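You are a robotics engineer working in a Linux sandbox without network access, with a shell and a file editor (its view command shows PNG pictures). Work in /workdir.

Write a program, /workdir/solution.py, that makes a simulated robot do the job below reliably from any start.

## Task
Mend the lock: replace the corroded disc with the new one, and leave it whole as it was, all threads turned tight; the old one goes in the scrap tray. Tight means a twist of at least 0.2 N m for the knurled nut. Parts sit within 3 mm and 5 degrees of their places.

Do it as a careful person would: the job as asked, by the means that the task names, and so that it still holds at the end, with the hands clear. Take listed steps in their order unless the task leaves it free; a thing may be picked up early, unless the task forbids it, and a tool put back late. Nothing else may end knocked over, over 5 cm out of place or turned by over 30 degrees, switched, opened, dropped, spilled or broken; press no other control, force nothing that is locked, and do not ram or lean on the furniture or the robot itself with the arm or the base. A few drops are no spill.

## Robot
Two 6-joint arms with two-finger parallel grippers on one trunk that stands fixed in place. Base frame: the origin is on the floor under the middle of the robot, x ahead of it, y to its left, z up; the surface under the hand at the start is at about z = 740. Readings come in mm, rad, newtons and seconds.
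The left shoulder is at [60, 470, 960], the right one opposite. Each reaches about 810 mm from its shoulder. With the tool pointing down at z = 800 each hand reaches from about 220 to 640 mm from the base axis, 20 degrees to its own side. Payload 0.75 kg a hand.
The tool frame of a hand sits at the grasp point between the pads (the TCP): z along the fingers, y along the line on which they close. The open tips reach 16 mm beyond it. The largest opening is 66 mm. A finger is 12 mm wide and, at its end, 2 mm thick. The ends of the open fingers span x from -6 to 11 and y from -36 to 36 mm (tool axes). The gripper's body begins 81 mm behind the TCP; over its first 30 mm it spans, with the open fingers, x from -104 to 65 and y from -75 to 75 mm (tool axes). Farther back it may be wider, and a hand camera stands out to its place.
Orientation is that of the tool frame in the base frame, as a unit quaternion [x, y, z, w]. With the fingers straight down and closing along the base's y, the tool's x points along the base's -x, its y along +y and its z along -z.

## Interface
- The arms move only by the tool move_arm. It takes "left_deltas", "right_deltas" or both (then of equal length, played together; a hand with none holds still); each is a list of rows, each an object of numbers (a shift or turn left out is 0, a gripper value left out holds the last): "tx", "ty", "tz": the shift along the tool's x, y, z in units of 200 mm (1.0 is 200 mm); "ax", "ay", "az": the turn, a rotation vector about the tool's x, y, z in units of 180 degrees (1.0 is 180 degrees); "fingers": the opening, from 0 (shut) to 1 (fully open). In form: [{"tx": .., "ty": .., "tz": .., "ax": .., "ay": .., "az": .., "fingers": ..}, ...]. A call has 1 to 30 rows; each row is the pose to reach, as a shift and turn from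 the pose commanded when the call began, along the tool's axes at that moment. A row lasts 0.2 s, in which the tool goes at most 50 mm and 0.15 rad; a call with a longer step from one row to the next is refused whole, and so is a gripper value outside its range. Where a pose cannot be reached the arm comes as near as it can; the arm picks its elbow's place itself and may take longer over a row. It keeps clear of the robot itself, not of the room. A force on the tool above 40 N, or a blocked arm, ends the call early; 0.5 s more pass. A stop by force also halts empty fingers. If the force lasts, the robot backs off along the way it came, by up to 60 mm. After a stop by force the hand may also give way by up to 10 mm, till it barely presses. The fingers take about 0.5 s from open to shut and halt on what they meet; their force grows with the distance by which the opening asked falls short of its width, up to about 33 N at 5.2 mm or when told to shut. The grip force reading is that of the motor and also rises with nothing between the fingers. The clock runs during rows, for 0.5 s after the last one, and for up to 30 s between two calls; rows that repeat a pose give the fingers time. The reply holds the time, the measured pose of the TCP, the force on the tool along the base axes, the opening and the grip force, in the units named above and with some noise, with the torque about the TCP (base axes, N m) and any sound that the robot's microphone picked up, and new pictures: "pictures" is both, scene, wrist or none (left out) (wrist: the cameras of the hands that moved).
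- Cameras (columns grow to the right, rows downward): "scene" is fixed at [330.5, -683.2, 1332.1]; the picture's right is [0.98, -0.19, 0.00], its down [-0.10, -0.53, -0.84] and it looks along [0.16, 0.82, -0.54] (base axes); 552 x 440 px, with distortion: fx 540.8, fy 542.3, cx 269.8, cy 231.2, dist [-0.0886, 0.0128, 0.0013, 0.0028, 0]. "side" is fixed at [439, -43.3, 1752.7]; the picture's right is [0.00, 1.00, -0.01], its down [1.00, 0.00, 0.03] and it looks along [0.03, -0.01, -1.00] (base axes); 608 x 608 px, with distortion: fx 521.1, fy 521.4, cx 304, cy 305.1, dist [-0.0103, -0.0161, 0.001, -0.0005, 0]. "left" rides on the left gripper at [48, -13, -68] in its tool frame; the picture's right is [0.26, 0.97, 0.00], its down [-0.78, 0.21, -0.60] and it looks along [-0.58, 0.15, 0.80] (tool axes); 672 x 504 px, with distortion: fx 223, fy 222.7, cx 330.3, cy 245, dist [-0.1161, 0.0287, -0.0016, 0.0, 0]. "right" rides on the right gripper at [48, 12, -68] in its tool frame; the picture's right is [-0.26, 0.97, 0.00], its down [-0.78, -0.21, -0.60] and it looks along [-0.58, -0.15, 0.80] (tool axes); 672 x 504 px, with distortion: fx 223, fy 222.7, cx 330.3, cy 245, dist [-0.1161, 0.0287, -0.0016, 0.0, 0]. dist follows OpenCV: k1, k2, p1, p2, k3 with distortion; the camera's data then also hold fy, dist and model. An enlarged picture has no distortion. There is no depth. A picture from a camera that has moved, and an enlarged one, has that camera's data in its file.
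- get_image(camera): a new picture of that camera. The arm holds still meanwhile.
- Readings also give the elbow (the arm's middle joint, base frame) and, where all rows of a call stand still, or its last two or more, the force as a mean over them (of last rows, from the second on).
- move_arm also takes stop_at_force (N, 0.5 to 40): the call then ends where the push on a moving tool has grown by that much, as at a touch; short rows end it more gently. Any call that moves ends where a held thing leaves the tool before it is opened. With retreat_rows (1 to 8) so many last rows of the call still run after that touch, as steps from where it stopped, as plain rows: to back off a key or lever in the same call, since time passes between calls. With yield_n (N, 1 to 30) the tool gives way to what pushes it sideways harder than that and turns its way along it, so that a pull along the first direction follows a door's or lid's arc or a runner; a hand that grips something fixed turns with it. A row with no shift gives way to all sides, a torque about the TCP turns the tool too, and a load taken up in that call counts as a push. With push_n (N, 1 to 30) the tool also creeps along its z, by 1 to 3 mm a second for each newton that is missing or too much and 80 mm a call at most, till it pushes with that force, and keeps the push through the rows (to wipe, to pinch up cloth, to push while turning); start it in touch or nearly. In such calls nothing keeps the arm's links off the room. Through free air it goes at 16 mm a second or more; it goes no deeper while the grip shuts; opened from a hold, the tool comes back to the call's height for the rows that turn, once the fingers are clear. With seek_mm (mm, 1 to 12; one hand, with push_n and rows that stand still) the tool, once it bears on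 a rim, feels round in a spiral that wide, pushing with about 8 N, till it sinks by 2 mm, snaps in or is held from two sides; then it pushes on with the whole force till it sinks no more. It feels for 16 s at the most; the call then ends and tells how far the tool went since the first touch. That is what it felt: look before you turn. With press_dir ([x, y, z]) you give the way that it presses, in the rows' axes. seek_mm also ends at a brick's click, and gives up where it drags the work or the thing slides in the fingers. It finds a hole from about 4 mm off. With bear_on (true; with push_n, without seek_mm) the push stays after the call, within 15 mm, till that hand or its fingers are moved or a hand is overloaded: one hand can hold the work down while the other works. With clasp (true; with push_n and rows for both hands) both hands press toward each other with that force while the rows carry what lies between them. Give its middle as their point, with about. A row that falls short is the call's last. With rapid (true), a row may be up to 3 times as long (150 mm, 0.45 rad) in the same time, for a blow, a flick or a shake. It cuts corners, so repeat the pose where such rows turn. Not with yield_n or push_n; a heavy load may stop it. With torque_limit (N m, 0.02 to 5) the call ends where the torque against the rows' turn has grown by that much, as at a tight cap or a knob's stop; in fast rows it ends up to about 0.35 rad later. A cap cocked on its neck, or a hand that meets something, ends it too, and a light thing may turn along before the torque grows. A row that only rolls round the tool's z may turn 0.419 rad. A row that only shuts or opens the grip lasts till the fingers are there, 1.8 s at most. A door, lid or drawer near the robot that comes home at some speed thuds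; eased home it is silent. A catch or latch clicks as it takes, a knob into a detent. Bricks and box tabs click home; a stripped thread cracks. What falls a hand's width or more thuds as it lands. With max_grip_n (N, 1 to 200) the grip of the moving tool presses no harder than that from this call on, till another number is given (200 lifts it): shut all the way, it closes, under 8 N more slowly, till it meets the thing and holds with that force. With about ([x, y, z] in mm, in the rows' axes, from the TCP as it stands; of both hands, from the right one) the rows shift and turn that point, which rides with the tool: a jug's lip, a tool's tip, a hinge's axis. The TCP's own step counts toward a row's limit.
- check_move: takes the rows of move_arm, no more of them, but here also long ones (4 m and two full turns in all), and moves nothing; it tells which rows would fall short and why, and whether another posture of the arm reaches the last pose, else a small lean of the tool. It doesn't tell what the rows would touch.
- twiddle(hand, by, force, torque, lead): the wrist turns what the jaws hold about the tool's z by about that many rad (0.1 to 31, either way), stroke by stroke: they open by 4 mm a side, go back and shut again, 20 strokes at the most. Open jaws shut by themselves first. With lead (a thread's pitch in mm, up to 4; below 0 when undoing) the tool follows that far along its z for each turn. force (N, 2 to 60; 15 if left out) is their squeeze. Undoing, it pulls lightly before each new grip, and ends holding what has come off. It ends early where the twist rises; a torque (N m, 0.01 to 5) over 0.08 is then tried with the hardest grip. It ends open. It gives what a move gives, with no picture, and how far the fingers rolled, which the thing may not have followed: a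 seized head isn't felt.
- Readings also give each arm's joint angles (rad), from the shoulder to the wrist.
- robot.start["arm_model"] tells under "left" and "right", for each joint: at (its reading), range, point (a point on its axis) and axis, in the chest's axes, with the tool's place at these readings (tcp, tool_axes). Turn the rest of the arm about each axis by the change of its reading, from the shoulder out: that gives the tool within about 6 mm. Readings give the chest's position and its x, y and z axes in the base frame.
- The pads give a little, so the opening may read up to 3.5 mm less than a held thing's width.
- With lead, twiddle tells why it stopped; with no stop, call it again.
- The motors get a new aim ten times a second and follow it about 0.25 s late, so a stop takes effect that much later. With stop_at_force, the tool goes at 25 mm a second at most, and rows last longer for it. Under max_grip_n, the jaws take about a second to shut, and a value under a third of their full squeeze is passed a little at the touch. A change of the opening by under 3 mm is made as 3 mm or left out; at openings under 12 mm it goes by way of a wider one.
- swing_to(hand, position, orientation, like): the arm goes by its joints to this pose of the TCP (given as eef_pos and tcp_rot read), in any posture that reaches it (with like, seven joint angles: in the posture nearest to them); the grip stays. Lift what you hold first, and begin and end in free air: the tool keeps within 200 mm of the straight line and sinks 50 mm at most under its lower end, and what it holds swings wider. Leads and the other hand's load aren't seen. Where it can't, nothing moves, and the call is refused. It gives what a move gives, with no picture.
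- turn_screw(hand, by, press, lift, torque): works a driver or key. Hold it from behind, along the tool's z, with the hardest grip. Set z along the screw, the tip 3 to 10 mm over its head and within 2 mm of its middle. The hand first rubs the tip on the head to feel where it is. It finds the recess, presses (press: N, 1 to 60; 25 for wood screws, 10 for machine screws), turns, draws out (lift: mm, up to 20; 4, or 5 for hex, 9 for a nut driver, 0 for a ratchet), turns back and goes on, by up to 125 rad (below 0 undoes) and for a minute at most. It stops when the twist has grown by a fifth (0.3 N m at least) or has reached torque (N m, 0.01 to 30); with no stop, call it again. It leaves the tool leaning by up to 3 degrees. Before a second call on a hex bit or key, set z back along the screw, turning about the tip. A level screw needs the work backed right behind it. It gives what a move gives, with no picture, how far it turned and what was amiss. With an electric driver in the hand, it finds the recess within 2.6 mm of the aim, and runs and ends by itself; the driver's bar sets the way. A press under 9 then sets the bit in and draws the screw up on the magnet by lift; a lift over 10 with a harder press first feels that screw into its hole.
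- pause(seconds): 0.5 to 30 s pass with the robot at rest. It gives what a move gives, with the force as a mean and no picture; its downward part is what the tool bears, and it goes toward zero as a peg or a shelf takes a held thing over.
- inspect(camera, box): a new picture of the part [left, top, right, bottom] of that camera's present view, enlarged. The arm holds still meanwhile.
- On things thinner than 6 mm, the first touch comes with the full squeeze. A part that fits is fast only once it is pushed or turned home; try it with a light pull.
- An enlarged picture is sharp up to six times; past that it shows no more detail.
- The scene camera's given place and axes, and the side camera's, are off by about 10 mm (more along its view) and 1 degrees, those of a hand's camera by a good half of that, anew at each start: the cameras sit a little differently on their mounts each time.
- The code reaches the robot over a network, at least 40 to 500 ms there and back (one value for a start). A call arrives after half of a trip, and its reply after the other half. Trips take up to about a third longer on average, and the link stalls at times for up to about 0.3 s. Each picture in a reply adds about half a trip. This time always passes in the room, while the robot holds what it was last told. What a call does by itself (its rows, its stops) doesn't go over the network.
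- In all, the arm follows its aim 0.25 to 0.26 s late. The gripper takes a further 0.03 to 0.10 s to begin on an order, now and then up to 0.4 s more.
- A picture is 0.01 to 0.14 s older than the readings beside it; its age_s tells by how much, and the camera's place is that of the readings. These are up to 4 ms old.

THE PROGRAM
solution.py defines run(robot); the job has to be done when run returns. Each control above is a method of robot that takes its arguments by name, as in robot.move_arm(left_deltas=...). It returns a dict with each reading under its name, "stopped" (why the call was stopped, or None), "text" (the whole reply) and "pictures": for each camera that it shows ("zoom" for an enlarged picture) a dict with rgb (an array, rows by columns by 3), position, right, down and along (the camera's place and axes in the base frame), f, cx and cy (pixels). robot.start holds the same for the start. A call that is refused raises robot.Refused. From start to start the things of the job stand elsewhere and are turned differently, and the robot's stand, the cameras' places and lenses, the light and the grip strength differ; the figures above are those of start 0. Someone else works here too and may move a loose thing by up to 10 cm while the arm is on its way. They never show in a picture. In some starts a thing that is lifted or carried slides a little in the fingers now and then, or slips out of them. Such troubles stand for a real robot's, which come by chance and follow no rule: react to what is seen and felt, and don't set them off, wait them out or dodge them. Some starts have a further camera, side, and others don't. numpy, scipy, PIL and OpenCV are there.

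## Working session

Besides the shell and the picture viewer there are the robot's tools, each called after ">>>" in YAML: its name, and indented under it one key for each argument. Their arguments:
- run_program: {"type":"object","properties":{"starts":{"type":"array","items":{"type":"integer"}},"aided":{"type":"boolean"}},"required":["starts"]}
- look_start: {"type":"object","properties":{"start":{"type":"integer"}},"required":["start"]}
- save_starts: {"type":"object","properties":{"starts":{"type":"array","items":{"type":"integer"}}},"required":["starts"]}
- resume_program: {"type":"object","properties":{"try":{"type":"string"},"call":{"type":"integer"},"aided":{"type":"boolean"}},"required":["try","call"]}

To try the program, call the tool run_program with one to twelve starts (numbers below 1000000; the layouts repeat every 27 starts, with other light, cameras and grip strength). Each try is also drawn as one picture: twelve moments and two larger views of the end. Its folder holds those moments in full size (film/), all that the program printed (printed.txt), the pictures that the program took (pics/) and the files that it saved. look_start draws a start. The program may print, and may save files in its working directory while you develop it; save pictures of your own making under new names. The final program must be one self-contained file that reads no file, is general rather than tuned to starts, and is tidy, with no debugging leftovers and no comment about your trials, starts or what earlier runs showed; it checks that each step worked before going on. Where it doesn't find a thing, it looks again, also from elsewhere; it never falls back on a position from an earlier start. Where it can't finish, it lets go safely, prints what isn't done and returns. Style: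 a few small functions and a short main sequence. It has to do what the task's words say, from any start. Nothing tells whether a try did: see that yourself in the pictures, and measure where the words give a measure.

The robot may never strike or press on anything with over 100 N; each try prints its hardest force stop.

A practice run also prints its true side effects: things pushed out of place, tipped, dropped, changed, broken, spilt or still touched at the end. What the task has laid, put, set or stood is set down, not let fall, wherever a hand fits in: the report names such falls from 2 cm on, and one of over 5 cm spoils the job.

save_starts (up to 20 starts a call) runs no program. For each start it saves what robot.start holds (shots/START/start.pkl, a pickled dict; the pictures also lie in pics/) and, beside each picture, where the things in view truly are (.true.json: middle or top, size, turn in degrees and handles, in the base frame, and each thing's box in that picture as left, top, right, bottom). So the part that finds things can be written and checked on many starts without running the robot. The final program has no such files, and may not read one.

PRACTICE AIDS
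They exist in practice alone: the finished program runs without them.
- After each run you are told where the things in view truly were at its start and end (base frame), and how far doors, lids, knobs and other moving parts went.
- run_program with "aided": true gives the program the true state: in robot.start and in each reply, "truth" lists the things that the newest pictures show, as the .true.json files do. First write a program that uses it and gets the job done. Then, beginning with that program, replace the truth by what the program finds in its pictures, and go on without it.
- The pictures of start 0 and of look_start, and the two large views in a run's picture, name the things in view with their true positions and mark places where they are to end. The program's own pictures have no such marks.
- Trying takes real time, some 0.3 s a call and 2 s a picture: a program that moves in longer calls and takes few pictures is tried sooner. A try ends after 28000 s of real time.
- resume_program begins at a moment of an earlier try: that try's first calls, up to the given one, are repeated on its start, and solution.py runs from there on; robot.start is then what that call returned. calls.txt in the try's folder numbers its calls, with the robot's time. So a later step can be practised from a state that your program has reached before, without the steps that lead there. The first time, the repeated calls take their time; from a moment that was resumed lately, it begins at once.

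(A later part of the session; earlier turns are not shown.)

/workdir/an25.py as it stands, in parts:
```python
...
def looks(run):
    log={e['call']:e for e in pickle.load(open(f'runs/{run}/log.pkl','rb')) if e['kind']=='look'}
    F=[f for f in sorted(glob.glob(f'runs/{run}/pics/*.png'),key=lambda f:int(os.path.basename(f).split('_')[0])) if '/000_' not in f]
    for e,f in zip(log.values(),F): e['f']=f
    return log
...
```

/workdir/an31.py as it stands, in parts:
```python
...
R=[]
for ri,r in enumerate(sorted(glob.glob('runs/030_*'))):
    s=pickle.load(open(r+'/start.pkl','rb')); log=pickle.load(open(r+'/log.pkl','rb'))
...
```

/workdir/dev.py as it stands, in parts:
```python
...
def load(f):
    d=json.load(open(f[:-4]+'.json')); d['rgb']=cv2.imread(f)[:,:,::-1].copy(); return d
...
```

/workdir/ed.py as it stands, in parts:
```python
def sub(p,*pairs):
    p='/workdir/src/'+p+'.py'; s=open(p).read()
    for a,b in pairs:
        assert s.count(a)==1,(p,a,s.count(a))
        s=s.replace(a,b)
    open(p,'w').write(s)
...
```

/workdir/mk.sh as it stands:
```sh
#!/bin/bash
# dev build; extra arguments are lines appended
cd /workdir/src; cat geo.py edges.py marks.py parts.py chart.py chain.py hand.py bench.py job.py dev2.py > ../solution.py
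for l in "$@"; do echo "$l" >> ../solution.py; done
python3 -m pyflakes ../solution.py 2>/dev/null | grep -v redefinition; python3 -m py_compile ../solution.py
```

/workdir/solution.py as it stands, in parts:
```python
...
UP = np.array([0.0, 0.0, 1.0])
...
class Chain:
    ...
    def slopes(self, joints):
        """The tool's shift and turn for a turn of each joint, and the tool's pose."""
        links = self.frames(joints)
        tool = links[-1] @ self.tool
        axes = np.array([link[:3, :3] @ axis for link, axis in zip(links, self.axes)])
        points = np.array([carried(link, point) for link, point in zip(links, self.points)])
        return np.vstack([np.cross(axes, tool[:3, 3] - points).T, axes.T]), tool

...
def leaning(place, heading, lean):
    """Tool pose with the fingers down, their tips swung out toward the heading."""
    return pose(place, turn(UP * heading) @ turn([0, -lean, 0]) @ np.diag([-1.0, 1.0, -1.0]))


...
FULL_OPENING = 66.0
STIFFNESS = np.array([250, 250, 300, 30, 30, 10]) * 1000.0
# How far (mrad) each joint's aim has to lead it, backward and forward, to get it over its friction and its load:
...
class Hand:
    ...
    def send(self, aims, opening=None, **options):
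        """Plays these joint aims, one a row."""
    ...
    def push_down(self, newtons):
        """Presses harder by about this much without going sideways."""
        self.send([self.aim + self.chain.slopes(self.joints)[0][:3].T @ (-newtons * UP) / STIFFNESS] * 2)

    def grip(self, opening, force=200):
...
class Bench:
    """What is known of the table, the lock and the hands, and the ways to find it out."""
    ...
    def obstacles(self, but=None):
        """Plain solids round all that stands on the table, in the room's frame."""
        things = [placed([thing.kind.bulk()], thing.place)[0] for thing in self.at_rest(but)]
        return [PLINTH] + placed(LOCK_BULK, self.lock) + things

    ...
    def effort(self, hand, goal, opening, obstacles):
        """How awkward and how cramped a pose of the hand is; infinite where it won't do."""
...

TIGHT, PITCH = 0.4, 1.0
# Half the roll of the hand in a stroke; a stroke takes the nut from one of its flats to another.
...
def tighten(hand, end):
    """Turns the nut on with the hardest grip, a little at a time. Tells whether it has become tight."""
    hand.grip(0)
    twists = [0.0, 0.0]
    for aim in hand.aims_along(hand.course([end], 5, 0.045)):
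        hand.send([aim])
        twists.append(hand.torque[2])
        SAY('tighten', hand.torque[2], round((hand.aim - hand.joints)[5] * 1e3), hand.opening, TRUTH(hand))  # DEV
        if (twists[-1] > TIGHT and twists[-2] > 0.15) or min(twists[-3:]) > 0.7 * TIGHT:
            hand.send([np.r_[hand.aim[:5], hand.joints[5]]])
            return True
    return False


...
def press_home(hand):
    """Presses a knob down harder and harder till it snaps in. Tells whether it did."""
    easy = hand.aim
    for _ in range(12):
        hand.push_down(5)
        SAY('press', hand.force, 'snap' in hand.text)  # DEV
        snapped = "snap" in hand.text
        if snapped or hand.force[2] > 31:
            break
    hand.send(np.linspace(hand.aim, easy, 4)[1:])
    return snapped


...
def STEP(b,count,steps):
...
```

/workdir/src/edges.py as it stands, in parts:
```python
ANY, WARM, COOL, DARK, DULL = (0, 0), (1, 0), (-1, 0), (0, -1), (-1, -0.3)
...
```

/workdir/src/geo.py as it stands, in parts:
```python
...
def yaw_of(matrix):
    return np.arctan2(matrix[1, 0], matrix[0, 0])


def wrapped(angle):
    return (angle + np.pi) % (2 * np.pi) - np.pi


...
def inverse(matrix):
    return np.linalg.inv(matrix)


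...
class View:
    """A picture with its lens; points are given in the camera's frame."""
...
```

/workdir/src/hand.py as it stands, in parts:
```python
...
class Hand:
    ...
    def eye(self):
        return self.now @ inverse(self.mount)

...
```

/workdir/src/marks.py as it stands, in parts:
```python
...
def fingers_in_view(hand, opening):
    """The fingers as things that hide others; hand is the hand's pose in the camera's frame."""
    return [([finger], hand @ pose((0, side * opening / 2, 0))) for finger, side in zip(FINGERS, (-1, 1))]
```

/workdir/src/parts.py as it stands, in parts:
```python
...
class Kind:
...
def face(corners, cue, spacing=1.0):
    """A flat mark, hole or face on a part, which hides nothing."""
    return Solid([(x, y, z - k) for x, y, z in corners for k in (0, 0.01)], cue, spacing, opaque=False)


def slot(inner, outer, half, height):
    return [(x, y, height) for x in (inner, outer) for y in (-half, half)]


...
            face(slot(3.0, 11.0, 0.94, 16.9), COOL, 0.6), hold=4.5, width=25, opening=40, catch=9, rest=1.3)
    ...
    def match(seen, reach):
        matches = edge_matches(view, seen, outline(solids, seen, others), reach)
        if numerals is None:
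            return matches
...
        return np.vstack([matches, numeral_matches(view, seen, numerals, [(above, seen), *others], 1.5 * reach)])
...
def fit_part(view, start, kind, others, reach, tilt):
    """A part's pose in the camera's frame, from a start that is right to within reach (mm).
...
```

```bash
cd /workdir; cat src/parts.py src/chart.py src/chain.py src/dev2.py; cat ed.py dv.sh an29.py an25.py
```

```text
# Colours against the table's own, as logarithms: red over green, green over blue, and green. Gleam pales some.
TINTS = {"table": [(0, 0, 0)], "shade": [(0.04, 0.1, -0.45)], "paper": [(-0.03, -0.14, 0.07)], "wood": [(0.22, 0.3, -0.6)],
         "orange": [(0.44, 0.72, -0.42), (0.4, 0.48, -0.38), (0.2, 0.2, -0.15)], "green": [(-0.54, 0.06, -0.5)],
         "brass": [(0.26, 0.89, -0.71), (0.16, 0.78, -0.2), (0.03, 0.36, 0.05)], "red": [(1.05, -0.04, -1.14)],
         "grey": [(0.02, -0.06, -0.45)], "black": [(0, -0.13, -1.1)]}


@dataclass(eq=False)
class Kind:
    """A sort of thing. Its origin is the middle of its underside; x points to its key, a notch or a mark."""
    name: str
    colours: tuple
    body: list
    key: Solid = None
    hold: float = 0.0       # height of the fingertips on it
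    width: float = 0.0
    opening: float = 0.0
    headings: tuple = tuple(range(-180, 180, 10))       # ways in which it lies firmly in the fingers
    on_lock: tuple = ()     # those that suit on the lock, where not all do
    catch: float = 0.0      # height over its seat at which it meets the tip of its pin
    rest: float = 0.0       # height over its seat to which it slides by itself
    righted: "Kind" = None  # of a toppled part: what a quarter turn back about its y axis makes of it

    @property
    def solids(self):
        return self.body + [self.key] * (self.key is not None)

    @property
    def size(self):
        """Half its depth, half its length, and its height."""
        return np.vstack([solid.corners for solid in self.body]).max(0)

    @property
    def proper(self):
        """The same sort of thing, the right way up."""
        return self if self.righted is None else self.righted.proper

    @property
    def oblong(self):
        return self.size[1] > 1.2 * self.size[0]

    def bulk(self, margin=0.0):
        """A plain solid round it."""
        depth, length, height = self.size + margin
        return Solid(block(depth, length, -margin, height) if self.oblong
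                     else drum((depth, -margin), (depth, height), count=16))


def face(corners, cue, spacing=1.0):
    """A flat mark, hole or face on a part, which hides nothing."""
    return Solid([(x, y, z - k) for x, y, z in corners for k in (0, 0.01)], cue, spacing, opaque=False)


def slot(inner, outer, half, height):
    return [(x, y, height) for x in (inner, outer) for y in (-half, half)]


def disc(name, colour, cue):
    body = [Solid(drum((15, 0), (15, 9)), cue, 1.5), Solid(drum((7, 9), (7, 12))),
            face(drum((15, 9.02)), ANY, 1.5), face(drum((3.5, 12.02), count=20), ANY)]
    return Kind(name, (colour,), body, face(slot(9.5, 14.8, 2.5, 9.05), ANY, 0.6), hold=3.5, width=30, opening=38,
                headings=tuple(np.arange(-157.5, 180, 45)), on_lock=(-67.5, 67.5), catch=27)


DISC, NEW_DISC = disc("disc", "brass", ANY), disc("new disc", "brass", WARM)
OLD_DISC = disc("corroded disc", "green", COOL)
KNOB = Kind("knob", ("orange",), [Solid(drum((12.62, 0), (12.62, 10.5), (12.23, 14.8), (11.76, 16.42)), WARM, 1.5)],
            face(slot(3.0, 11.0, 0.94, 16.9), COOL, 0.6), hold=4.5, width=25, opening=40, catch=9, rest=1.3)
NUT = Kind("nut", ("grey", "shade"), [Solid(drum((14, 4), (14, 14)), ANY, 2.5), face(drum((13.9, 14.05)), ANY, 1.5),
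                           face(drum((3.25, 14.05), count=20), DARK)], hold=6, width=28, opening=42, catch=11, rest=6)
COVER = Kind("cover", ("black", "grey"), [Solid(block(26.75, 104.1, 0, 17.5), DULL, 3)], hold=4, width=54, opening=66,
             headings=(-90, 90), catch=12.5)
TRAY = Kind("scrap tray", ("red",), [Solid(block(45, 60, 0, 22))])
TRAY_FLOOR = 4.0

# The lock's own frame lies on the table under the middle of the cover; y runs from the nut to the knobs.
DISC_SEAT, COVER_SEAT, NUT_SEAT, KNOB_SEAT = 33.0, 32.0, 50.0, 51.0
WOOD = Solid(block(41.2, 124.8, 0, 27.5, (28.4, 0.9)), WARM, 3)
WOOD_BULK = Solid(WOOD.corners)
SHUT = Solid(block(26.75, 104.1, 29, 49.5), DULL, 3)
PLATE = Solid(block(26.7, 104, 29, 32.3), COOL, 3)
FENCE = Solid([(x, y, z) for x in (19.2, 23) for y in (-60.5, 88.4) for z in (32, 35.1)], DARK, 3)
PIN = [Solid(drum((3, 33), (3, 58.5), (2, 60), count=16)), face(drum((2, 60.1), count=16), ANY, 0.7)]
LOCK_BULK = [WOOD, Solid(block(12, 148, 0, 8)), Solid(block(27, 104, 0, 35)),
             *(Solid(drum((4, 0), (4, 62), y=y, count=8)) for y in (*SPINDLES, STUD))]


def placed(solids, place):
    return [Solid(carried(place, solid.corners), solid.cue, solid.spacing, solid.opaque) for solid in solids]


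def attitudes(kind):
    """A round part as it stands, as it lies on its side with its top toward x, and as it lies upside down."""
    radius, _, height = kind.size
    side = replace(kind, body=placed(kind.body, pose((-height / 2, 0, radius), turn([0, np.pi / 2, 0]))), key=None,
                   hold=radius - 5, headings=(0, 180), righted=kind)
    flipped = replace(kind, body=placed(kind.body, pose((0, 0, height), turn([0, np.pi, 0]))), key=None,
                      hold=4, headings=KNOB.headings, righted=side)
    return kind, side, flipped


def matcher(view, solids, others, numerals=None):
    """What a fit goes by: the outline of these solids and, given their height, the cover's numerals."""
    def match(seen, reach):
        matches = edge_matches(view, seen, outline(solids, seen, others), reach)
        if numerals is None:
            return matches
        above = [solid for solid in solids if solid.top > numerals + 1]
        return np.vstack([matches, numeral_matches(view, seen, numerals, [(above, seen), *others], 1.5 * reach)])
    return match


def keyed(view, seen, kind, others):
    """The part turned about its axis to where its notch or mark shows, and how clearly it does."""
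    edges = kind.key.outline(inverse(seen)[:3, 3])
    turned, merits = [seen @ upright((0, 0, 0), yaw) for yaw in np.radians(np.arange(0, 360, 2))], []
    for option in turned:
        spots, normals = across(view, option, edges)
        width = 0.6 * view.focal[0] / option[2, 3]
        inner, outer = view.sample(spots - width * normals), view.sample(spots + width * normals)
        clear = np.minimum(np.linalg.norm(inner - outer, axis=1) / 25, 1) * agreement(inner, outer, edges[:, 6:])
        merits.append(np.mean(clear * (edges[:, 0] < edges[:, 0].max() - 0.1)))
    merits = np.array(merits) * ~hidden(np.array([carried(option, edges[:, :3].mean(0)) for option in turned]), others)
    return turned[merits.argmax()], merits.max()


def fit_part(view, start, kind, others, reach, tilt):
    """A part's pose in the camera's frame, from a start that is right to within reach (mm).

    Also gives the share of its outline that was found, and how clearly its key shows.
    """
    middle, scale = (0, 0, kind.size[2] / 2), view.focal[0] / start[2, 3]
    shifts = lattice((reach, reach, min(reach, 6)), max(0.6, reach / 12))
    seen, _ = best_shift(view, start, outline(kind.body, start, others), shifts, max(3, 0.8 * scale))
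    match = matcher(view, kind.body, others, 18 if kind is COVER else None)
    leeway = [4, 4, 4, tilt, tilt, 0.08 if kind.oblong else 1e-3]
    seen, share = fit(view, seen, match, leeway, (14, 9, 6, 4, 3), middle)
    if kind.key is None or share < 0.3:
        return seen, share, 1.0
    seen, clear = keyed(view, seen, kind, others)
    leeway = [1, 1, 1, tilt / 3, tilt / 3, 0.1]
    return fit(view, seen, matcher(view, kind.solids, others), leeway, (4, 3, 3), middle)[0], share, clear


def recognise(view, start, kind, others, reach, any_way):
    """The way of lying, and the pose, with which a part best explains a picture; and the share of it that was found."""
    guesses = [(kind, np.eye(4))]
    if kind is COVER and reach > 8:
        guesses = [(kind, upright((0, y - SPINDLES[1], 0), yaw)) for y in SPINDLES for yaw in (0, np.pi)]
    elif any_way:
        proper, side, flipped = attitudes(kind.proper)
        guesses = [(proper, np.eye(4)), (flipped, np.eye(4))]
        guesses += [(side, upright((0, 0, 0), yaw)) for yaw in np.radians(np.arange(0, 360, 15))]
    options = []
    for kind, shift in guesses:
        seen, share, _ = fit_part(view, start @ shift, kind, others, reach, 0.03)
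        numerals = len(numeral_matches(view, seen, 18, others, 2)) / 2 if kind is COVER else 0
        options.append((share + numerals / 30, kind, seen, share))
    return max(options, key=lambda option: option[0])[1:]


CELL = 2.0
CELLS = np.stack(np.meshgrid(np.arange(196, 760, CELL), np.arange(-600, 600, CELL), indexing="ij"), -1)
UNSEEN = -1
BARE = ("table", "shade")


def colour_number(name):
    return list(TINTS).index(name)


def chart(view, eye, others, height):
    """The name of the colour, by number, that a picture shows at this height in each cell."""
    points = carried(inverse(eye), np.dstack([CELLS, np.broadcast_to(height, CELLS.shape[:2])]))
    spots = view.pixels(points)
    shown = view.shows(spots, 4) & (spots[..., 1] < 0.7 * view.size[1]) & (points[..., 2] > 20)
    shown[shown] = ~hidden(points[shown], others)
    colours = np.log(view.sample(spots, view.rgb)[shown] + 8.0)
    lit = colours[:, 1] >= np.percentile(colours[:, 1], 30)
    tints = (colours - np.median(colours[lit], axis=0)) @ np.array([[1, 0, 0], [-1, 1, 1], [0, -1, 0]])
    apart = [np.linalg.norm((tints[:, None] - some) / (0.1, 0.14, 0.35), axis=2).min(1) for some in TINTS.values()]
    names = np.full(shown.shape, UNSEEN)
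    names[shown] = np.argmin(apart, axis=0)
    return names


def votes(charts, *colours):
    """For each cell: 1 where the charts show one of these colours, -1 where another, 0 where none shows it."""
    charts = np.array(charts)
    seen = (charts != UNSEEN).sum(0)
    alike = np.isin(charts, [colour_number(name) for name in colours]).sum(0)
    return ((2 * alike - seen) / np.maximum(seen, 1)).astype(np.float32)


def footprint(kind, yaw, margin):
    """The cells that a thing covers, with a margin, round the middle of a square."""
    half = int(np.linalg.norm(kind.size[:2]) / CELL) + 25
    corners = (kind.body[0].corners @ turn(UP * yaw).T)[:, 1::-1] / CELL + half
    outside = np.ones((2 * half + 1,) * 2, np.uint8)
    cv2.fillConvexPoly(outside, cv2.convexHull(corners.round().astype(np.int32)), 0)
    return (cv2.distanceTransform(outside, cv2.DIST_L2, 5) * CELL <= margin).astype(np.float32)


def likeness(names, kind, ground):
    """For each cell: how well a thing of this kind there, lying on this ground, explains a chart; and its yaw."""
    alike, bare = votes([names], *kind.colours), votes([names], *set(ground) - set(kind.colours))
    yaws = np.radians(np.arange(-90, 90, 4)) if kind.oblong else np.zeros(1)
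    merits = []
    for yaw in yaws:
        inside, ring = footprint(kind, yaw, 0), footprint(kind, yaw, 16) - footprint(kind, yaw, 6)
        merits.append(0.7 * cv2.filter2D(alike, -1, inside / inside.sum(), borderType=cv2.BORDER_CONSTANT)
                      + 0.3 * cv2.filter2D(bare, -1, ring / ring.sum(), borderType=cv2.BORDER_CONSTANT))
    return np.max(merits, 0), yaws[np.argmax(merits, 0)]


def distances(place):
    return np.linalg.norm(CELLS - place[:2, 3], axis=2)


def covered(solids):
    """The cells over which these solids stand."""
    cells = np.zeros(CELLS.shape[:2], np.uint8)
    for solid in solids:
        corners = (solid.corners[:, :2] - CELLS[0, 0])[:, ::-1] / CELL
        cv2.fillConvexPoly(cells, cv2.convexHull(corners.round().astype(np.int32)), 1)
    return cells > 0


def knob_rows(names, table):
    """Poses that the lock could have, by three orange knobs in a row on this chart."""
    orange = np.isin(names, [colour_number("orange"), colour_number("brass")]).astype(np.uint8)
    _, _, stats, middles = cv2.connectedComponentsWithStats(orange)
    knobs = middles[(stats[:, 4] * CELL ** 2 > 200) & (stats[:, 4] * CELL ** 2 < 1300), ::-1] * CELL + CELLS[0, 0]
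    for first, middle, last in itertools.permutations(knobs, 3):
        along = first - last
        if np.linalg.norm(first + last - 2 * middle) < 12 and abs(np.linalg.norm(along) - np.ptp(SPINDLES)) < 12:
            yield upright((*middle, table), np.arctan2(-along[0], along[1])) @ pose((0, -SPINDLES[1], 0))


def levelled(points, places):
    """The upright pose that best carries these points onto those places."""
    a, b = points - points.mean(0), places - places.mean(0)
    yaw = np.arctan2(np.cross(a, b)[:, 2].sum(), (a * b)[:, :2].sum())
    return upright(places.mean(0) - turn(UP * yaw) @ points.mean(0), yaw)


class Chain:
    """The six moving joints of one arm."""
    MOVING = [0, 1, 3, 4, 5, 6]

    def __init__(self, model, chest):
        self.rest = np.array(model["at"])[self.MOVING]
        self.range = np.array(model["range"])[self.MOVING]
        self.points = carried(chest, np.array(model["point"])[self.MOVING])
        self.axes = unit(np.array(model["axis"])[self.MOVING]) @ chest[:3, :3].T
        self.tool = chest @ pose(model["tcp"], Rotation.from_matrix(np.array(model["tool_axes"]).T).as_matrix())

    def frames(self, joints):
        links = [np.eye(4)]
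        for point, axes in zip(self.points, turn(self.axes * (joints - self.rest)[:, None])):
            links.append(links[-1] @ pose(point - axes @ point, axes))
        return links

    def pose(self, joints):
        return self.frames(joints)[-1] @ self.tool

    def slopes(self, joints):
        """The tool's shift and turn for a turn of each joint, and the tool's pose."""
        links = self.frames(joints)
        tool = links[-1] @ self.tool
        axes = np.array([link[:3, :3] @ axis for link, axis in zip(links, self.axes)])
        points = np.array([carried(link, point) for link, point in zip(links, self.points)])
        return np.vstack([np.cross(axes, tool[:3, 3] - points).T, axes.T]), tool

    def solve(self, goal, near):
        """Joint angles for a pose of the tool, or None where it is out of reach."""
        joints = np.array(near, float)
        for _ in range(40):
            slopes, tool = self.slopes(joints)
            step = np.linalg.lstsq(slopes, gap(tool, goal), rcond=1e-9)[0]
            size = np.abs(step).max()
            joints = np.clip(joints + step * min(1.0, 0.25 / (size + 1e-12)), *self.range.T)
            if size < 1e-6:
                return joints
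        return None


def leaning(place, heading, lean):
    """Tool pose with the fingers down, their tips swung out toward the heading."""
    return pose(place, turn(UP * heading) @ turn([0, -lean, 0]) @ np.diag([-1.0, 1.0, -1.0]))


def short_steps(chain, start, aims, spin):
    """The same way through these joint aims, in steps that fit in a row."""
    for aim in aims:
        step = gap(chain.pose(start), chain.pose(aim))
        count = int(max(np.linalg.norm(step[:3]) / 44, np.linalg.norm(step[3:]) / spin)) + 1
        yield from np.linspace(start, aim, count + 1)[1:]
        start = aim


import pickle, time
np.set_printoptions(precision=1, suppress=True, linewidth=200)
RECORD=[]; COUNT={'calls':0,'draw':0,'t0':time.time()}; RESUME=None
class Counting:
    def __init__(s,robot): s.r=robot; s.start=robot.start; s.Refused=robot.Refused; s.last=robot.start; s.truth=None
    def __getattr__(s,name):
        def call(**kw):
            COUNT['calls']+=1; s.last=getattr(s.r,name)(**kw)
            if s.last.get('truth'): s.truth=s.last['truth']
            return s.last
        return call
OUT=open('dev.txt','w')
def SAY(*a): print(f"[{COUNT['calls']}]",*a,file=OUT,flush=True)
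def LOG(h,kind,x):
    e=dict(call=COUNT['calls'],kind=kind,side=h.side,aim=h.aim.copy(),joints=h.joints.copy(),read=h.read.copy(),now=h.now,lead=h.leads(h.joints),bias=h.bias.copy(),mount=h.mount.copy(),opening=h.opening,force=h.force,torque=h.torque,load=h.load,part=h.part and h.part.kind.name,truth=h.robot.last.get('truth'))
    if kind=='send':
        e['time']=x['time']; heard=[l for l in x['text'].split('\n') if l.startswith('heard')]
        if x['stopped'] or heard: SAY('!!',h.side,'t',x['time'],h.now[:3,3],'F',h.force,'w',h.opening,x['stopped'],heard)
    RECORD.append(e)
def DRAW(view,seen,m,label):
    im=view.rgb.copy()
    if len(m):
        ok=(m[:,7]>0)&(np.abs(misses(view,seen,m))<1.5)
        for p,o in zip(view.pixels(carried(seen,m[:,:3])),ok): cv2.circle(im,(int(p[0]*16),int(p[1]*16)),14,(0,255,0) if o else (255,0,0),-1,cv2.LINE_AA,4)
    cv2.putText(im,label,(5,im.shape[0]-8),0,0.5,(255,0,255),2); COUNT['draw']+=1
    cv2.imwrite(f"d{COUNT['calls']:04d}_{COUNT['draw']:03d}.jpg",im[:,:,::-1])
def NEAR(robot,name,p):
    name={'new disc':'disc','corroded disc':'disc'}.get(name,name)
    t=[t for t in (robot.last.get('truth') or []) if name in t['name'] and 'centre' in t and 'goal' not in t['name']]
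    t=sorted(t,key=lambda t:np.linalg.norm(np.array(t['centre'])-p))[:1]
    return ' '.join(f"T{np.round(t['centre'],1)} z{t['foot_top_z'][0]} y{t['yaw']} t{t['tilt']}" for t in t)
def TRUTH(h): return NEAR(h.robot,h.part.kind.name,(h.now@h.load)[:3,3])
def NOTE_SIGHT(b,h,v,T,sh,match,reach):
    d=gap(h.now,b.lock@inverse(T)@h.mount); SAY('  sight',h.side[0],reach,round(sh,2),d[:3],np.degrees(d[3:])); DRAW(v,T,match(T,3),f'sight {sh:.2f}')
def NOTE_LOAD(h,v,T,sh,cl):
    d=gap(h.now@h.load,h.eye@T); SAY('  load',h.part.kind.name,round(sh,2),round(float(cl),2),d[:3],np.degrees(d[3:]),'w',h.opening); DRAW(v,T,matcher(v,h.part.kind.solids,h.fingers())(T,3),f'load {sh:.2f}')
def ATT(k): return 'up' if k.righted is None else 'side' if k.oblong else 'flip'
def NOTE_PART(h,part,kind,place,v,T,sh,others):
    Q=h.eye@T; d=gap(place,Q); SAY('  examine',kind.name,ATT(kind),round(sh,2),d[:3],np.degrees(d[3:]),'at',Q[:3,3],np.degrees(yaw_of(Q)).round(1),NEAR(h.robot,kind.name,Q[:3,3])); DRAW(v,T,matcher(v,kind.solids,others)(T,3),f'part {ATT(kind)} {sh:.2f}')
    RECORD[-1].update(start=inverse(h.eye)@place,what=kind.name,lock=inverse(h.eye)@BENCH[0].lock,shut=BENCH[0].cover.fitted)
BENCH=[None]
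KINDS={k.name:k for k in (DISC,NEW_DISC,OLD_DISC,KNOB,NUT,COVER,TRAY)}
def STATE(b):
    T=b.things(); ix=lambda L,x:None if x is None else L.index(x)
    return dict(calls=COUNT['calls'],lock=b.lock,table=b.table,bare=b.bare,busy=ix(b.hands,b.busy),old=ix(T,b.old_disc),
      things=[dict(kind=t.kind.name,offset=t.offset,fitted=t.fitted,fallen=t.fallen,place=t.place,error=t.error,fitting=t.fitting and (ix(b.hands,t.fitting[0]),t.fitting[1])) for t in T],
      hands=[{k:getattr(h,k) for k in ('aim','joints','read','bias','mount','opening','error','adrift')} for h in b.hands])
STATES={}
def STEP(b,count,steps):
    BENCH[0]=b
    if RESUME and count<RESUME[1]: return True
    if RESUME and count==RESUME[1]:
        s=pickle.load(open(f'/workdir/runs/{RESUME[0]}/states.pkl','rb'))[count]; T=b.things(); COUNT['calls']=s['calls']
        b.lock,b.table,b.bare=s['lock'],s['table'],s['bare'][-len(CELLS):]; b.busy=None if s['busy'] is None else b.hands[s['busy']]; b.old_disc=None if s['old'] is None else T[s['old']]
        for t,d in zip(T,s['things']):
            t.__dict__.update(d); t.kind=KINDS[d['kind']]; t.fitting=d['fitting'] and (b.hands[d['fitting'][0]],d['fitting'][1])
        for h,d in zip(b.hands,s['hands']): h.__dict__.update(d)
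    STATES[count]=pickle.loads(pickle.dumps(STATE(b))); pickle.dump(STATES,open('states.pkl','wb')); pickle.dump(RECORD,open('log.pkl','wb'))
    SAY('=====',count,steps[count][0],'t',b.hands[0].robot.last.get('time'),'real',round(time.time()-COUNT['t0']))
    if count==STOP_AT: raise SystemExit
STOP_AT=None
_run=run
def run(robot):
    if RESUME: robot.start=pickle.load(open(f'/workdir/runs/{RESUME[0]}/start.pkl','rb'))
    pickle.dump(dict(robot.start),open('start.pkl','wb'))
    try: _run(Counting(robot))
    except SystemExit: pass
    finally: pickle.dump(RECORD,open('log.pkl','wb')); SAY('END real',round(time.time()-COUNT['t0']))
def sub(p,*pairs):
    p='/workdir/src/'+p+'.py'; s=open(p).read()
    for a,b in pairs:
        assert s.count(a)==1,(p,a,s.count(a))
        s=s.replace(a,b)
    open(p,'w').write(s)
def cut(p,a,b,new):
    p='/workdir/src/'+p+'.py'; s=open(p).read(); i=s.index(a); j=s.index(b,i) if b else len(s)
    open(p,'w').write(s[:i]+new+s[j:])
#!/bin/bash
# dv.sh run [from-step [to-step]]
awk -v a=${2:-0} -v b=${3:-99} '/=====/{s=$3} s>=a && s<=b' runs/$1/dev.txt | sed 's/  */ /g; s/\[ /[/g; s/ \]/]/g; s/\. / /g; s/\.\]/]/g; s/\.0\b//g' | cut -c1-200
# offline smoke test of planning code on a saved state
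import pickle,time,sys,os
src=open('solution.py').read(); os.chdir('/tmp'); exec(compile(src,'solution','exec'))
class R: start=pickle.load(open('/workdir/runs/028_start214/start.pkl','rb')); last=start; Refused=KeyError
RESUME=('028_start214',8); b=Bench(R); STEP(b,8,[('x',)]*20)
t=time.time()
for part in (b.knobs[0],b.nut,b.new_disc):
    for k in attitudes(part.kind):
        part.kind=k; h,g,w=table_grasp(b,part); h.part=part; h.load=inverse(g)
        if w and k.righted:
            part.kind,h.load=k.righted,inverse(g)@pose(UP*k.size[2]/2,turn([0,TUMBLE,0]))@pose(-UP*k.righted.size[2]/2)
        P=b.parking_place(h); G=P@inverse(h.load); h.part=None
        print(k.name,ATT(k),k.size,h.side,w,'take',g[:3,3],g[:3,2].round(2).tolist(),'twist',round(h.twist(part.place@g),2),'release',G[:3,3],round(h.twist(G),2),np.arccos(-G[2,2]).round(2),round(time.time()-t,1))
    part.kind=part.kind.proper
print([(h.side,l[:3,3]) for h,l in b.lookouts(np.array([600,-100,740.]))][:2])
from dev import *
import os
use('geo','edges','marks','parts','chart','chain','hand','bench')
def looks(run):
    log={e['call']:e for e in pickle.load(open(f'runs/{run}/log.pkl','rb')) if e['kind']=='look'}
    F=[f for f in sorted(glob.glob(f'runs/{run}/pics/*.png'),key=lambda f:int(os.path.basename(f).split('_')[0])) if '/000_' not in f]
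    for e,f in zip(log.values(),F): e['f']=f
    return log
PAL=np.array([(230,230,200),(150,150,130),(255,255,255),(140,90,40),(255,140,0),(200,200,0),(0,160,0),(200,0,0),(120,120,160),(20,20,20),(0,0,90)],np.uint8)
def charted(e,z=748):
    v=View(load(e['f'])); return v,chart(v,e['now']@inverse(e['mount']),fingers_in_view(e['mount'],e['opening']),z)
if __name__=='__main__':
    ims=[];lab=[]
    for a in sys.argv[1:]:
        r,c=a.split(':'); e=looks(r if '_' in r else '028_start'+r)[int(c)]; v,n=charted(e); ims+=[v.rgb,PAL[n][::-1,::-1][:,100:500]]; lab+=[a,'']
    sheet('v/a.png',ims,4,480,lab)
```

```bash
cd /workdir; cat an32.py; python3 an32.py 030 | cut -c1-220; cat dev.py
```

```text
import re,glob,sys
for r in sorted(glob.glob(f'runs/{sys.argv[1]}_*')):
    last=ex=None; out=[]; n=0; step=0
    for l in open(r+'/dev.txt'):
        if '=====' in l: step=int(l.split()[2]); n=0
        g=re.findall(r'\[([^\]]*)\]',l)
        if 'off seat' in l: last=(float(g[2].split()[2]),re.search(r' y(-?[\d.]+) t',l)); 
        if 'hover' in l: n+=1
        if 'examine' in l: ex=re.search(r' y(-?[\d.]+) t',l)
        if 'CHECK' in l:
            k=l.split('CHECK ')[1].split()[0]; m=float(l.split(']')[2].split()[0])
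            T=lambda x:'?' if x is None else round(float(x.group(1))+90)
            out.append(f"{k}x{n} {last[0]:.1f}/{T(last[1])}>{m:.1f}/{T(ex)}" if k in('knob','new') else f'{k}x{n}'); n=0
    print(r[-3:],' | '.join(out))
220 newx1 1.0/1>0.8/1 | coverx1 | nutx2 | knobx1 1.8/2>1.5/2 | knobx2 0.9/1>0.5/1 | knobx7 -0.8/-2>-6.4/-8 | knobx3 -0.0/-1>-10.6/-12 | knobx5 -0.1/-2>-1.2/-2
221 
222 newx2 -0.7/-1>-0.4/-1 | coverx1 | nutx1 | knobx1 1.7/2>1.5/2 | knobx1 1.1/1>0.8/1 | knobx1 1.7/2>11.8/12 | knobx1 1.0/2>2.0/2
223 newx1 0.6/0>0.2/0 | coverx1 | nutx1 | knobx2 1.5/1>1.0/1 | knobx1 1.4/3>2.4/3 | knobx4 0.1/3>2.2/3
224 newx2 -0.2/0>-0.2/0 | coverx1 | nutx1 | knobx1 0.7/1>2.4/2 | knobx1 0.5/1>0.5/1 | knobx3 -0.4/1>4.4/6 | knobx3 -0.1/1>1.0/2
225 newx1 -0.6/-1>-0.5/-1 | coverx1 | nutx1 | knobx3 0.9/1>0.8/1 | knobx7 0.2/1>1.1/2 | knobx1 1.5/3>2.1/3
226 newx1 0.1/0>0.3/0 | coverx1 | nutx1 | knobx3 -0.5/1>-1.5/-1 | knobx2 0.6/2>1.1/2 | knobx2 -0.2/1>-0.6/1
227 newx1 0.6/0>0.4/0 | coverx1
228 newx2 0.8/1>0.6/1 | coverx1 | nutx2 | knobx1 1.0/1>1.5/2 | knobx1 0.4/2>1.2/2 | knobx2 -0.2/-1>-2.9/-4
229 newx1 0.2/0>0.2/0 | coverx3 | nutx3 | knobx9 0.5/1>0.3/0 | knobx1 1.3/2>1.9/2 | knobx2 -0.2/-2>-1.0/-2
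230 newx3 -0.3/0>-0.2/0 | coverx1 | nutx2 | knobx4 0.1/1>0.3/1 | knobx1 0.7/2>1.7/2 | knobx2 -0.6/1>0.6/1
231 newx2 0.1/0>0.1/0 | coverx1 | nutx6 | knobx3 0.3/1>0.6/1 | knobx2 0.2/2>1.7/2 | knobx10 3.8/7>6.6/8 | knobx1 0.6/3>8.6/10 | knobx2 0.5/2>2.0/3
import json,pickle,sys,glob
import numpy as np,cv2
np.set_printoptions(precision=2, suppress=True, linewidth=170)
def load(f):
    d=json.load(open(f[:-4]+'.json')); d['rgb']=cv2.imread(f)[:,:,::-1].copy(); return d
def use(*names):
    g=sys._getframe(1).f_globals
    for n in names: exec(compile(open(f'/workdir/src/{n}.py').read(),n,'exec'),g)
def dots(im,uv,c,r=1):
    for p in np.asarray(uv).reshape(-1,2):
        if np.isfinite(p).all() and np.abs(p).max()<5000: cv2.circle(im,(int(p[0]*16),int(p[1]*16)),int(r*16),c,-1,cv2.LINE_AA,4)
def sheet(fn,ims,n=3,w=560,labels=None):
    out=[]
    for k,im in enumerate(ims):
        h=int(w*0.76); s=min(w/im.shape[1],h/im.shape[0]); im=cv2.resize(im,None,fx=s,fy=s,interpolation=cv2.INTER_AREA if s<1 else cv2.INTER_CUBIC)
        c=np.zeros((h,w,3),np.uint8); c[:im.shape[0],:im.shape[1]]=im[:h,:w]
        if labels: cv2.putText(c,str(labels[k]),(5,18),0,0.55,(255,0,255),2)
        out.append(c)
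    while len(out)%n: out.append(np.zeros_like(out[0]))
    cv2.imwrite(fn,np.vstack([np.hstack(out[i:i+n]) for i in range(0,len(out),n)])[:,:,::-1])
```

```bash
cd /workdir; grep -E "tighten" runs/030_start220/dev.txt | tail -12 | cut -c1-160; echo; grep -E "tighten" runs/030_start225/dev.txt | tail -12| cut -c1-160; echo;  grep -E "grasp" runs/030_start220/dev.txt runs/030_start222/dev.txt | cut -c1-120
```

```text
[522] tighten 0.18 13 25.0 T[467. -51. 797.] z790.0 y96.0 t0
[523] tighten 0.12 9 25.0 T[467. -51. 797.] z790.0 y95.0 t0
[524] tighten 0.18 19 25.0 T[467. -52. 797.] z790.0 y95.0 t0
[528] tighten -0.09 2 25.0 T[467. -51. 797.] z790.0 y94.0 t0
[529] tighten 0.2 13 25.0 T[467. -52. 797.] z790.0 y94.0 t0
[530] tighten 0.18 12 25.0 T[467. -52. 797.] z790.0 y94.0 t0
[531] tighten 0.2 17 25.0 T[467. -51. 797.] z790.0 y93.0 t0
[532] tighten 0.25 6 25.0 T[467. -52. 797.] z790.0 y92.0 t0
[533] tighten 0.25 14 25.0 T[467. -51. 797.] z790.0 y92.0 t0
[534] tighten 0.3 17 25.0 T[467. -51. 797.] z790.0 y91.0 t0
[535] tighten 0.31 20 25.0 T[467. -52. 797.] z790.0 y91.0 t0
[536] tighten 0.3 22 25.0 T[467. -52. 797.] z790.0 y90.0 t0

[570] tighten 0.04 11 24.8 T[467. -51. 797.] z790.0 y81.0 t0
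[571] tighten 0.08 8 24.8 T[467. -51. 797.] z790.0 y80.0 t0
[572] tighten 0.14 13 24.8 T[467. -52. 797.] z790.0 y79.0 t0
[573] tighten 0.08 12 24.8 T[467. -51. 797.] z790.0 y78.0 t0
[574] tighten 0.11 14 24.8 T[467. -51. 797.] z790.0 y77.0 t0
[575] tighten 0.17 15 24.8 T[467. -51. 797.] z790.0 y76.0 t0
[576] tighten 0.2 18 24.8 T[467. -51. 797.] z790.0 y75.0 t0
[577] tighten 0.24 19 24.8 T[467. -51. 797.] z790.0 y74.0 t0
[578] tighten 0.25 19 24.8 T[467. -52. 797.] z790.0 y73.0 t0
[579] tighten 0.29 24 24.8 T[467. -51. 797.] z790.0 y72.0 t0
[580] tighten 0.31 29 24.8 T[467. -51. 797.] z790.0 y71.0 t0
[581] tighten 0.36 27 24.8 T[467. -51. 797.] z790.0 y70.0 t0

runs/030_start220/dev.txt:[22] grasp knob left 0.1 -41.0 0.1
runs/030_start220/dev.txt:[46] grasp knob left 0.5 -41.0 0.2
runs/030_start220/dev.txt:[69] grasp knob right 1.4 49.0 0.35
runs/030_start220/dev.txt:[98] grasp nut right 1.0 49.0 0.2
runs/030_start220/dev.txt:[195] grasp cover left 2.4 -91.0 0.35
runs/030_start220/dev.txt:[221] grasp disc left 0.6 -68.0 0.2
runs/030_start220/dev.txt:[226] grasp corroded disc left 0.9 -68.0 0.2
runs/030_start220/dev.txt:[249] grasp new disc left 0.7 -68.0 0.2
runs/030_start220/dev.txt:[249] grasp new disc right 1.4 22.0 0.1
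runs/030_start222/dev.txt:[22] grasp knob left 0.1 -40.0 0.1
runs/030_start222/dev.txt:[47] grasp knob left 0.1 -40.0 0.1
runs/030_start222/dev.txt:[71] grasp knob left 0.3 -50.0 0.15
runs/030_start222/dev.txt:[95] grasp nut left 3.0 -50.0 0.4
runs/030_start222/dev.txt:[225] grasp cover left 0.8 -90.0 0.1
runs/030_start222/dev.txt:[249] grasp disc left 0.3 -67.0 0.1
runs/030_start222/dev.txt:[254] grasp corroded disc left 0.3 -67.0 0.1
runs/030_start222/dev.txt:[279] grasp new disc left 0.3 -67.0 0.1
```

```bash
cd /workdir; cat > an33.py <<'E'
from an25 import *
import re
rows=[]
for r in sorted(glob.glob('runs/030_*')):
    run=r[5:]; L=looks(run); lines=open(r+'/dev.txt').read().split('\n')
    st=pickle.load(open(r+'/states.pkl','rb'))
    if 12 not in st: continue
    lock=st[12]['lock']; c12=st[12]['calls']; prev=''
    for l in lines:
        m=re.match(r'\[(\d+)\]',l)
        if not m or int(m.group(1))<c12: continue
        c=int(m.group(1))
        if 'off seat' in l or 'CHECK knob' in l:
            e=L[c]; eye=e['now']@inverse(e['mount']); v=View(load(e['f']))
            start=e['mount']@e['load'] if 'off seat' in l else e['start']
            p=(eye@start)[:3,3]
            t=min([t for t in e['truth'] if 'knob' in t['name'] and 'centre' in t and 'goal' not in t['name']],key=lambda t:np.linalg.norm(np.array(t['centre'])-p),default=None)
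            if t is None or np.linalg.norm(np.array(t['centre'])[:2]-p[:2])>8: continue
            ys=[]
            for z in (16.3,16.6,16.9,17.2):
                K=replace(KNOB,key=face(slot(3.0,11.0,0.94,z),COOL,0.6))
                s,sh,cl=fit_part(v,start,K,fingers_in_view(e['mount'],e['opening']),4,0.04)
                ys.append(np.degrees(wrapped(yaw_of(inverse(lock)@eye@s)))-(t['yaw']+90))
            rows.append(('off' in l,e['side']=='left',*ys))
R=np.array(rows); np.save('/tmp/r33.npy',R)
for a in (1,0):
    for b in (1,0):
        s=R[(R[:,0]==a)&(R[:,1]==b)][:,2:]; print('load' if a else 'check','left' if b else 'right',len(s),np.median(s,0),s.std(0))
E
time python3 an33.py
```

```text
load left 154 [-3.3  -2.26 -1.42 -0.36] [1.64 1.21 0.79 0.68]
load right 38 [ 5.24  3.57  1.35 -0.3 ] [0.54 0.51 0.45 0.65]
check left 31 [-1.76 -1.07 -0.47  0.15] [1.12 0.79 0.51 0.34]
check right 5 [ 3.57  2.51  1.11 -0.2 ] [0.65 0.56 0.3  0.27]
real	1m4.707s
user	1m3.389s
sys	0m1.047s
```

```bash
cd /workdir; python3 - <<'E'
from ed import *
sub('parts',("face(slot(3.0, 11.0, 0.94, 16.9), COOL, 0.6)","face(slot(3.0, 11.0, 0.94, 17.2), COOL, 0.6)"))
sub('hand',("STIFFNESS = np.array([250, 250, 300, 30, 30, 10]) * 1000.0","STIFFNESS = np.array([170, 170, 220, 120, 120, 15]) * 1000.0"),
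("""        \"\"\"Presses harder by about this much without going sideways.\"\"\"
        self.send([self.aim + self.chain.slopes(self.joints)[0][:3].T @ (-newtons * UP) / STIFFNESS] * 2)
""","""        \"\"\"Presses harder by about this much, and gives way to what pushes sideways.\"\"\"
        push = np.r_[self.force[:2] / 2, -newtons]
        self.send([self.aim + self.chain.slopes(self.joints)[0][:3].T @ push / STIFFNESS] * 2)
"""))
sub('job',("TIGHT, PITCH = 0.4, 1.0","TIGHT, PITCH = 0.48, 1.0"),("    twists = [0.0, 0.0]\n","    twists = [0.0] * 10\n"),
("min(twists[-3:]) > 0.7 * TIGHT","np.mean(twists[-10:]) > 0.65 * TIGHT"),
("    for _ in range(12):\n        hand.push_down(5)","    for _ in range(14):\n        hand.push_down(4)"))
E
./mk.sh; ./dv.sh 030_start221 9 9 | head -30
cat > an34.py <<'E'
import pickle,time,sys,os
src=open('solution.py').read(); os.chdir('/tmp'); exec(compile(src,'solution','exec'))
class R: start=pickle.load(open('/workdir/runs/030_start221/start.pkl','rb')); last=start; Refused=KeyError
RESUME=('030_start221',9); b=Bench(R); STEP(b,9,[('x',)]*20)
p=b.new_disc; print(p.place[:3,3],b.hands[0].bones,[h.error for h in b.hands]); obs=b.obstacles(p)
leans=np.arange(0.3,0.96,0.05)
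print('      ',' '.join(f'{l:5.2f}' for l in leans))
for h in b.hands:
    for hd in range(-130,131,10):
        E=[b.effort(h,leaning(p.place[:3,3]+UP*3.5,np.radians(hd),l),38,obs) for l in leans]
        if np.isfinite(E).any(): print(h.side[0],f'{hd:4d}',' '.join(f'{e:5.1f}' for e in E))
E
python3 an34.py
```

```text
[249] ===== 9 put on the new disc t None real 544
[249] grasp new disc left 0.6 -67 0.15
[249] grasp new disc left 13.9 -22 0.45
[253] examine new disc up 0.94 [1.6 0.1 -3.8] [0.1 -0.3 -57.6] at [549.6 16.1 736] -57.6 T[553 17 746] z740 y-146 t0
[253] grasp new disc left inf 145 0.4
[253] TROUBLE no hand gets at the new disc
[255] grasp new disc left inf 145 0.4
[255] TROUBLE no hand gets at the new disc
[257] grasp new disc left inf 145 0.4
[257] TROUBLE no hand gets at the new disc
[259] grasp new disc left inf 145 0.4
[259] TROUBLE no hand gets at the new disc
[261] grasp new disc left inf 145 0.4
[261] TROUBLE no hand gets at the new disc
[263] grasp new disc left inf 145 0.4
[263] TROUBLE no hand gets at the new disc
[269] END real 567
[548.   16.  739.8] [305.9 300. ] [array([ 0.7, -5. , -3.1,  0.1,  0. , -0. ]), array([-0.7,  4.3, -1.9, -0.1,  0. , -0. ])]
        0.30  0.35  0.40  0.45  0.50  0.55  0.60  0.65  0.70  0.75  0.80  0.85  0.90  0.95
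l  -90   inf   inf   inf   inf   inf   inf   inf  10.6   9.3   8.6   inf   inf   inf   inf
```

```bash
cd /workdir; ./dv.sh 030_start227 11 11 | grep -v "^\[[0-9]*\] sight" | cut -c1-150 | sed -n 1,90p
```

```text
[344] ===== 11 screw the nut tight t None real 723
[351] examine nut up 0.93 [0 0.3 2.8] [0.8 0.4 0] at [326.9 -217.6 741.7] -59.6 T[324 -218 747] z740 y19 t0
[353] examine nut up 0.89 [-0.8 -0.1 0.2] [1.1 0.8 -0] at [326.1 -217.7 741.9] -59.6 T[324 -218 747] z740 y19 t0
[354] landed [-0.8 -0.2 -0.1]
[358] load nut 0.98 1 [0.9 0.1 -0.6] [0.8 0.6 -0] w 26.3
[365] load nut 0.99 1 [-0.1 -0.2 0.1] [-0.1 0 -0] w 25.9
[365] off seat [-0.5 0.5 28.7] [-0.2 -0.8 0] [-0.3 -0.4 0.3] T[470 -49 822] z815 y81 t2
[366] hover [-1.1 -0.5 -1.3] [-2.9 -3.3 4.3]
[371] load nut 1 1 [-0.6 -0.6 0.2] [-4.4 4 0] w 25.2
[371] off seat [2.8 3.2 8.5] [-4 3.8 0.1] [1.2 1 10.7] T[472 -46 806] z797 y75 t8
[375] !! right t 635.3 [468.3 -52.4 801.8] F [-4.4 -3.3 -0.4] w 10.4 stopped in row 4 (right hand): the held thing left the tool; the commanded pose i
[375] TROUBLE the right arm was stopped: stopped in row 4 (right hand): the held thing left the tool; the commanded pose is now the measured one
[384] examine nut up 0.13 [3.7 4.7 -1.3] [-0.3 -1.2 -0] at [472.6 -46.7 793.7] 0.5 T[461 -36 797] z790 y75 t0
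[388] candidate nut 0.68 [250 -126] was [468.9 -51.3]
[389] examine nut side 0.04 [7.7 -3.3 -2.4] [0 0 -14.9] at [257.7 -129.3 736.6] -14.4 T[461 -36 797] z790 y75 t0
[389] candidate nut 0.46 [502 -116] was [468.9 -51.3]
[390] examine nut side 0.51 [-2 3 -5.2] [0.1 -0.5 25.4] at [500 -113 733.7] 25.9 T[461 -36 797] z790 y75 t0
[390] candidate nut 0.6 [252 -8] was [468.9 -51.3]
[391] examine nut side 0.05 [0 -6.5 2.6] [-0 0 -0.5] at [252 -14.5 741.6] 0 T[461 -36 797] z790 y75 t0
[391] candidate nut 0.59 [250 -100] was [468.9 -51.3]
[392] examine nut side 0.05 [1.6 10.2 -3.2] [-0.1 -0 -165.2] at [251.6 -89.8 735.8] -164.7 T[461 -36 797] z790 y75 t0
[392] candidate nut 0.58 [250 -52] was [468.9 -51.3]
[393] examine nut side 0.11 [1.7 11.2 -5.6] [0.1 -0 164.8] at [251.7 -40.8 733.4] 165.3 T[461 -36 797] z790 y75 t0
[396] candidate nut 0.4 [504 -114] was [468.9 -51.3]
[397] examine nut side 0.49 [-5.8 -2.3 3.6] [1.1 1.1 -89.2] at [498.2 -116.3 742.6] -88.7 T[461 -36 797] z790 y75 t0
[397] candidate nut 0.74 [494 474] was [468.9 -51.3]
[398] examine nut up 0 [-11.7 3.4 1.2] [0 0 0] at [482.3 477.4 740.1] 0.5 T[461 -36 797] z790 y75 t0
[398] candidate nut 0.19 [516 -14] was [468.9 -51.3]
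[399] examine nut side 0.64 [-1 3.5 -3.6] [-0.2 0.3 58] at [515 -10.5 735.3] 58.6 T[461 -36 797] z790 y75 t0
[399] grasp nut left inf 59 0.4
[399] TROUBLE no hand gets at the nut
[404] candidate nut 0.67 [250 -124] was [515 -10.5]
[405] examine nut side 0.08 [3.4 -7.9 -0.5] [0.1 0.1 119.7] at [253.4 -131.9 738.5] 178.3 T[461 -36 797] z790 y75 t0
[405] candidate nut 0.45 [502 -118] was [515 -10.5]
[406] examine nut side 0.56 [-8.4 2.3 7] [-0.2 0.2 -44.4] at [493.6 -115.7 746] 14.2 T[461 -36 797] z790 y75 t0
[406] grasp nut left inf 14 0.4
[406] TROUBLE no hand gets at the nut
[411] candidate nut 0.67 [256 -74] was [493.6 -115.7]
[412] examine nut side 0.04 [-2.1 7.9 4.7] [-0 -0 -45] at [253.9 -66.1 743.6] -30.8 T[461 -36 797] z790 y75 t0
[412] candidate nut 0.67 [744 -6] was [493.6 -115.7]
[413] examine nut side 0.35 [-9 8.9 -0.1] [0.1 -0.1 76.1] at [735 2.9 738.9] 90.3 T[461 -36 797] z790 y75 t0
[413] candidate nut 0.38 [498 -122] was [493.6 -115.7]
[414] examine nut side 0.54 [-2.8 2.2 -3.7] [-0.1 0 79] at [495.2 -119.8 735.3] 93.2 T[461 -36 797] z790 y75 t0
[414] candidate nut 0.6 [256 -48] was [493.6 -115.7]
[415] examine nut up 0 [-3.1 12.4 -3.5] [0 0 -0] at [252.9 -35.6 735.5] 14.2 T[461 -36 797] z790 y75 t0
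[415] candidate nut 0.59 [258 -22] was [493.6 -115.7]
[416] examine nut side 0.02 [-5 -8.1 3.6] [-0 -0 -105] at [253 -30.1 742.6] -90.8 T[461 -36 797] z790 y75 t0
[419] candidate nut 0.32 [504 -114] was [493.6 -115.7]
[420] examine nut side 0.6 [-0 4.9 -4.5] [0 -0 -5.4] at [504 -109.1 734.5] 8.8 T[461 -36 797] z790 y75 t0
[420] grasp nut left inf 9 0.4
[420] TROUBLE no hand gets at the nut
[425] candidate nut 0.67 [744 -10] was [504 -109.1]
[426] examine nut side 0.33 [-8.9 12.1 1.2] [0.1 -0 75.9] at [735.1 2.1 740.1] 84.7 T[461 -36 797] z790 y75 t0
[426] candidate nut 0.66 [256 -78] was [504 -109.1]
[427] examine nut side 0.01 [-5.4 12.1 -1.2] [0 0 -90] at [250.6 -65.9 737.8] -81.2 T[461 -36 797] z790 y75 t0
[427] candidate nut 0.41 [498 -122] was [504 -109.1]
[428] examine nut side 0.59 [-4.5 2.2 -2.2] [1 -1 78.2] at [493.5 -119.8 736.8] 87 T[461 -36 797] z790 y75 t0
[428] grasp nut left inf 87 0.4
[428] TROUBLE no hand gets at the nut
[433] candidate nut 0.68 [256 -78] was [493.5 -119.8]
[434] examine nut up 0 [-4.1 10.7 -3.5] [0 0 -0] at [251.9 -67.3 735.5] 87 T[461 -36 797] z790 y75 t0
[434] candidate nut 0.41 [496 -122] was [493.5 -119.8]
[435] examine nut side 0.52 [3.3 3.3 -5.8] [0.7 -0 0.3] at [499.3 -118.7 733.1] 87.3 T[461 -36 797] z790 y75 t0
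[435] candidate nut 0.67 [744 -4] was [493.5 -119.8]
[436] examine nut side 0.33 [-8.7 7.9 -1.3] [0.1 -0 0.6] at [735.3 3.9 737.7] 87.6 T[461 -36 797] z790 y75 t0
[436] candidate nut 0.61 [256 -52] was [493.5 -119.8]
[437] examine nut up 0 [0.6 11.7 5.8] [-0 -0 0] at [256.6 -40.3 744.8] 87 T[461 -36 797] z790 y75 t0
[437] candidate nut 0.58 [256 -26] was [493.5 -119.8]
[438] examine nut side 0.02 [-4.8 -12.8 1.3] [0 -0 -165] at [251.2 -38.8 740.3] -78 T[461 -36 797] z790 y75 t0
[441] candidate nut 0.35 [506 -112] was [493.5 -119.8]
[442] examine nut side 0.57 [-2.4 2 -2.5] [0.3 -0.4 -86.7] at [503.6 -110 736.5] 0.3 T[461 -36 797] z790 y75 t0
[442] grasp nut left inf 0 0.4
[442] TROUBLE no hand gets at the nut
[450] END real 995
```

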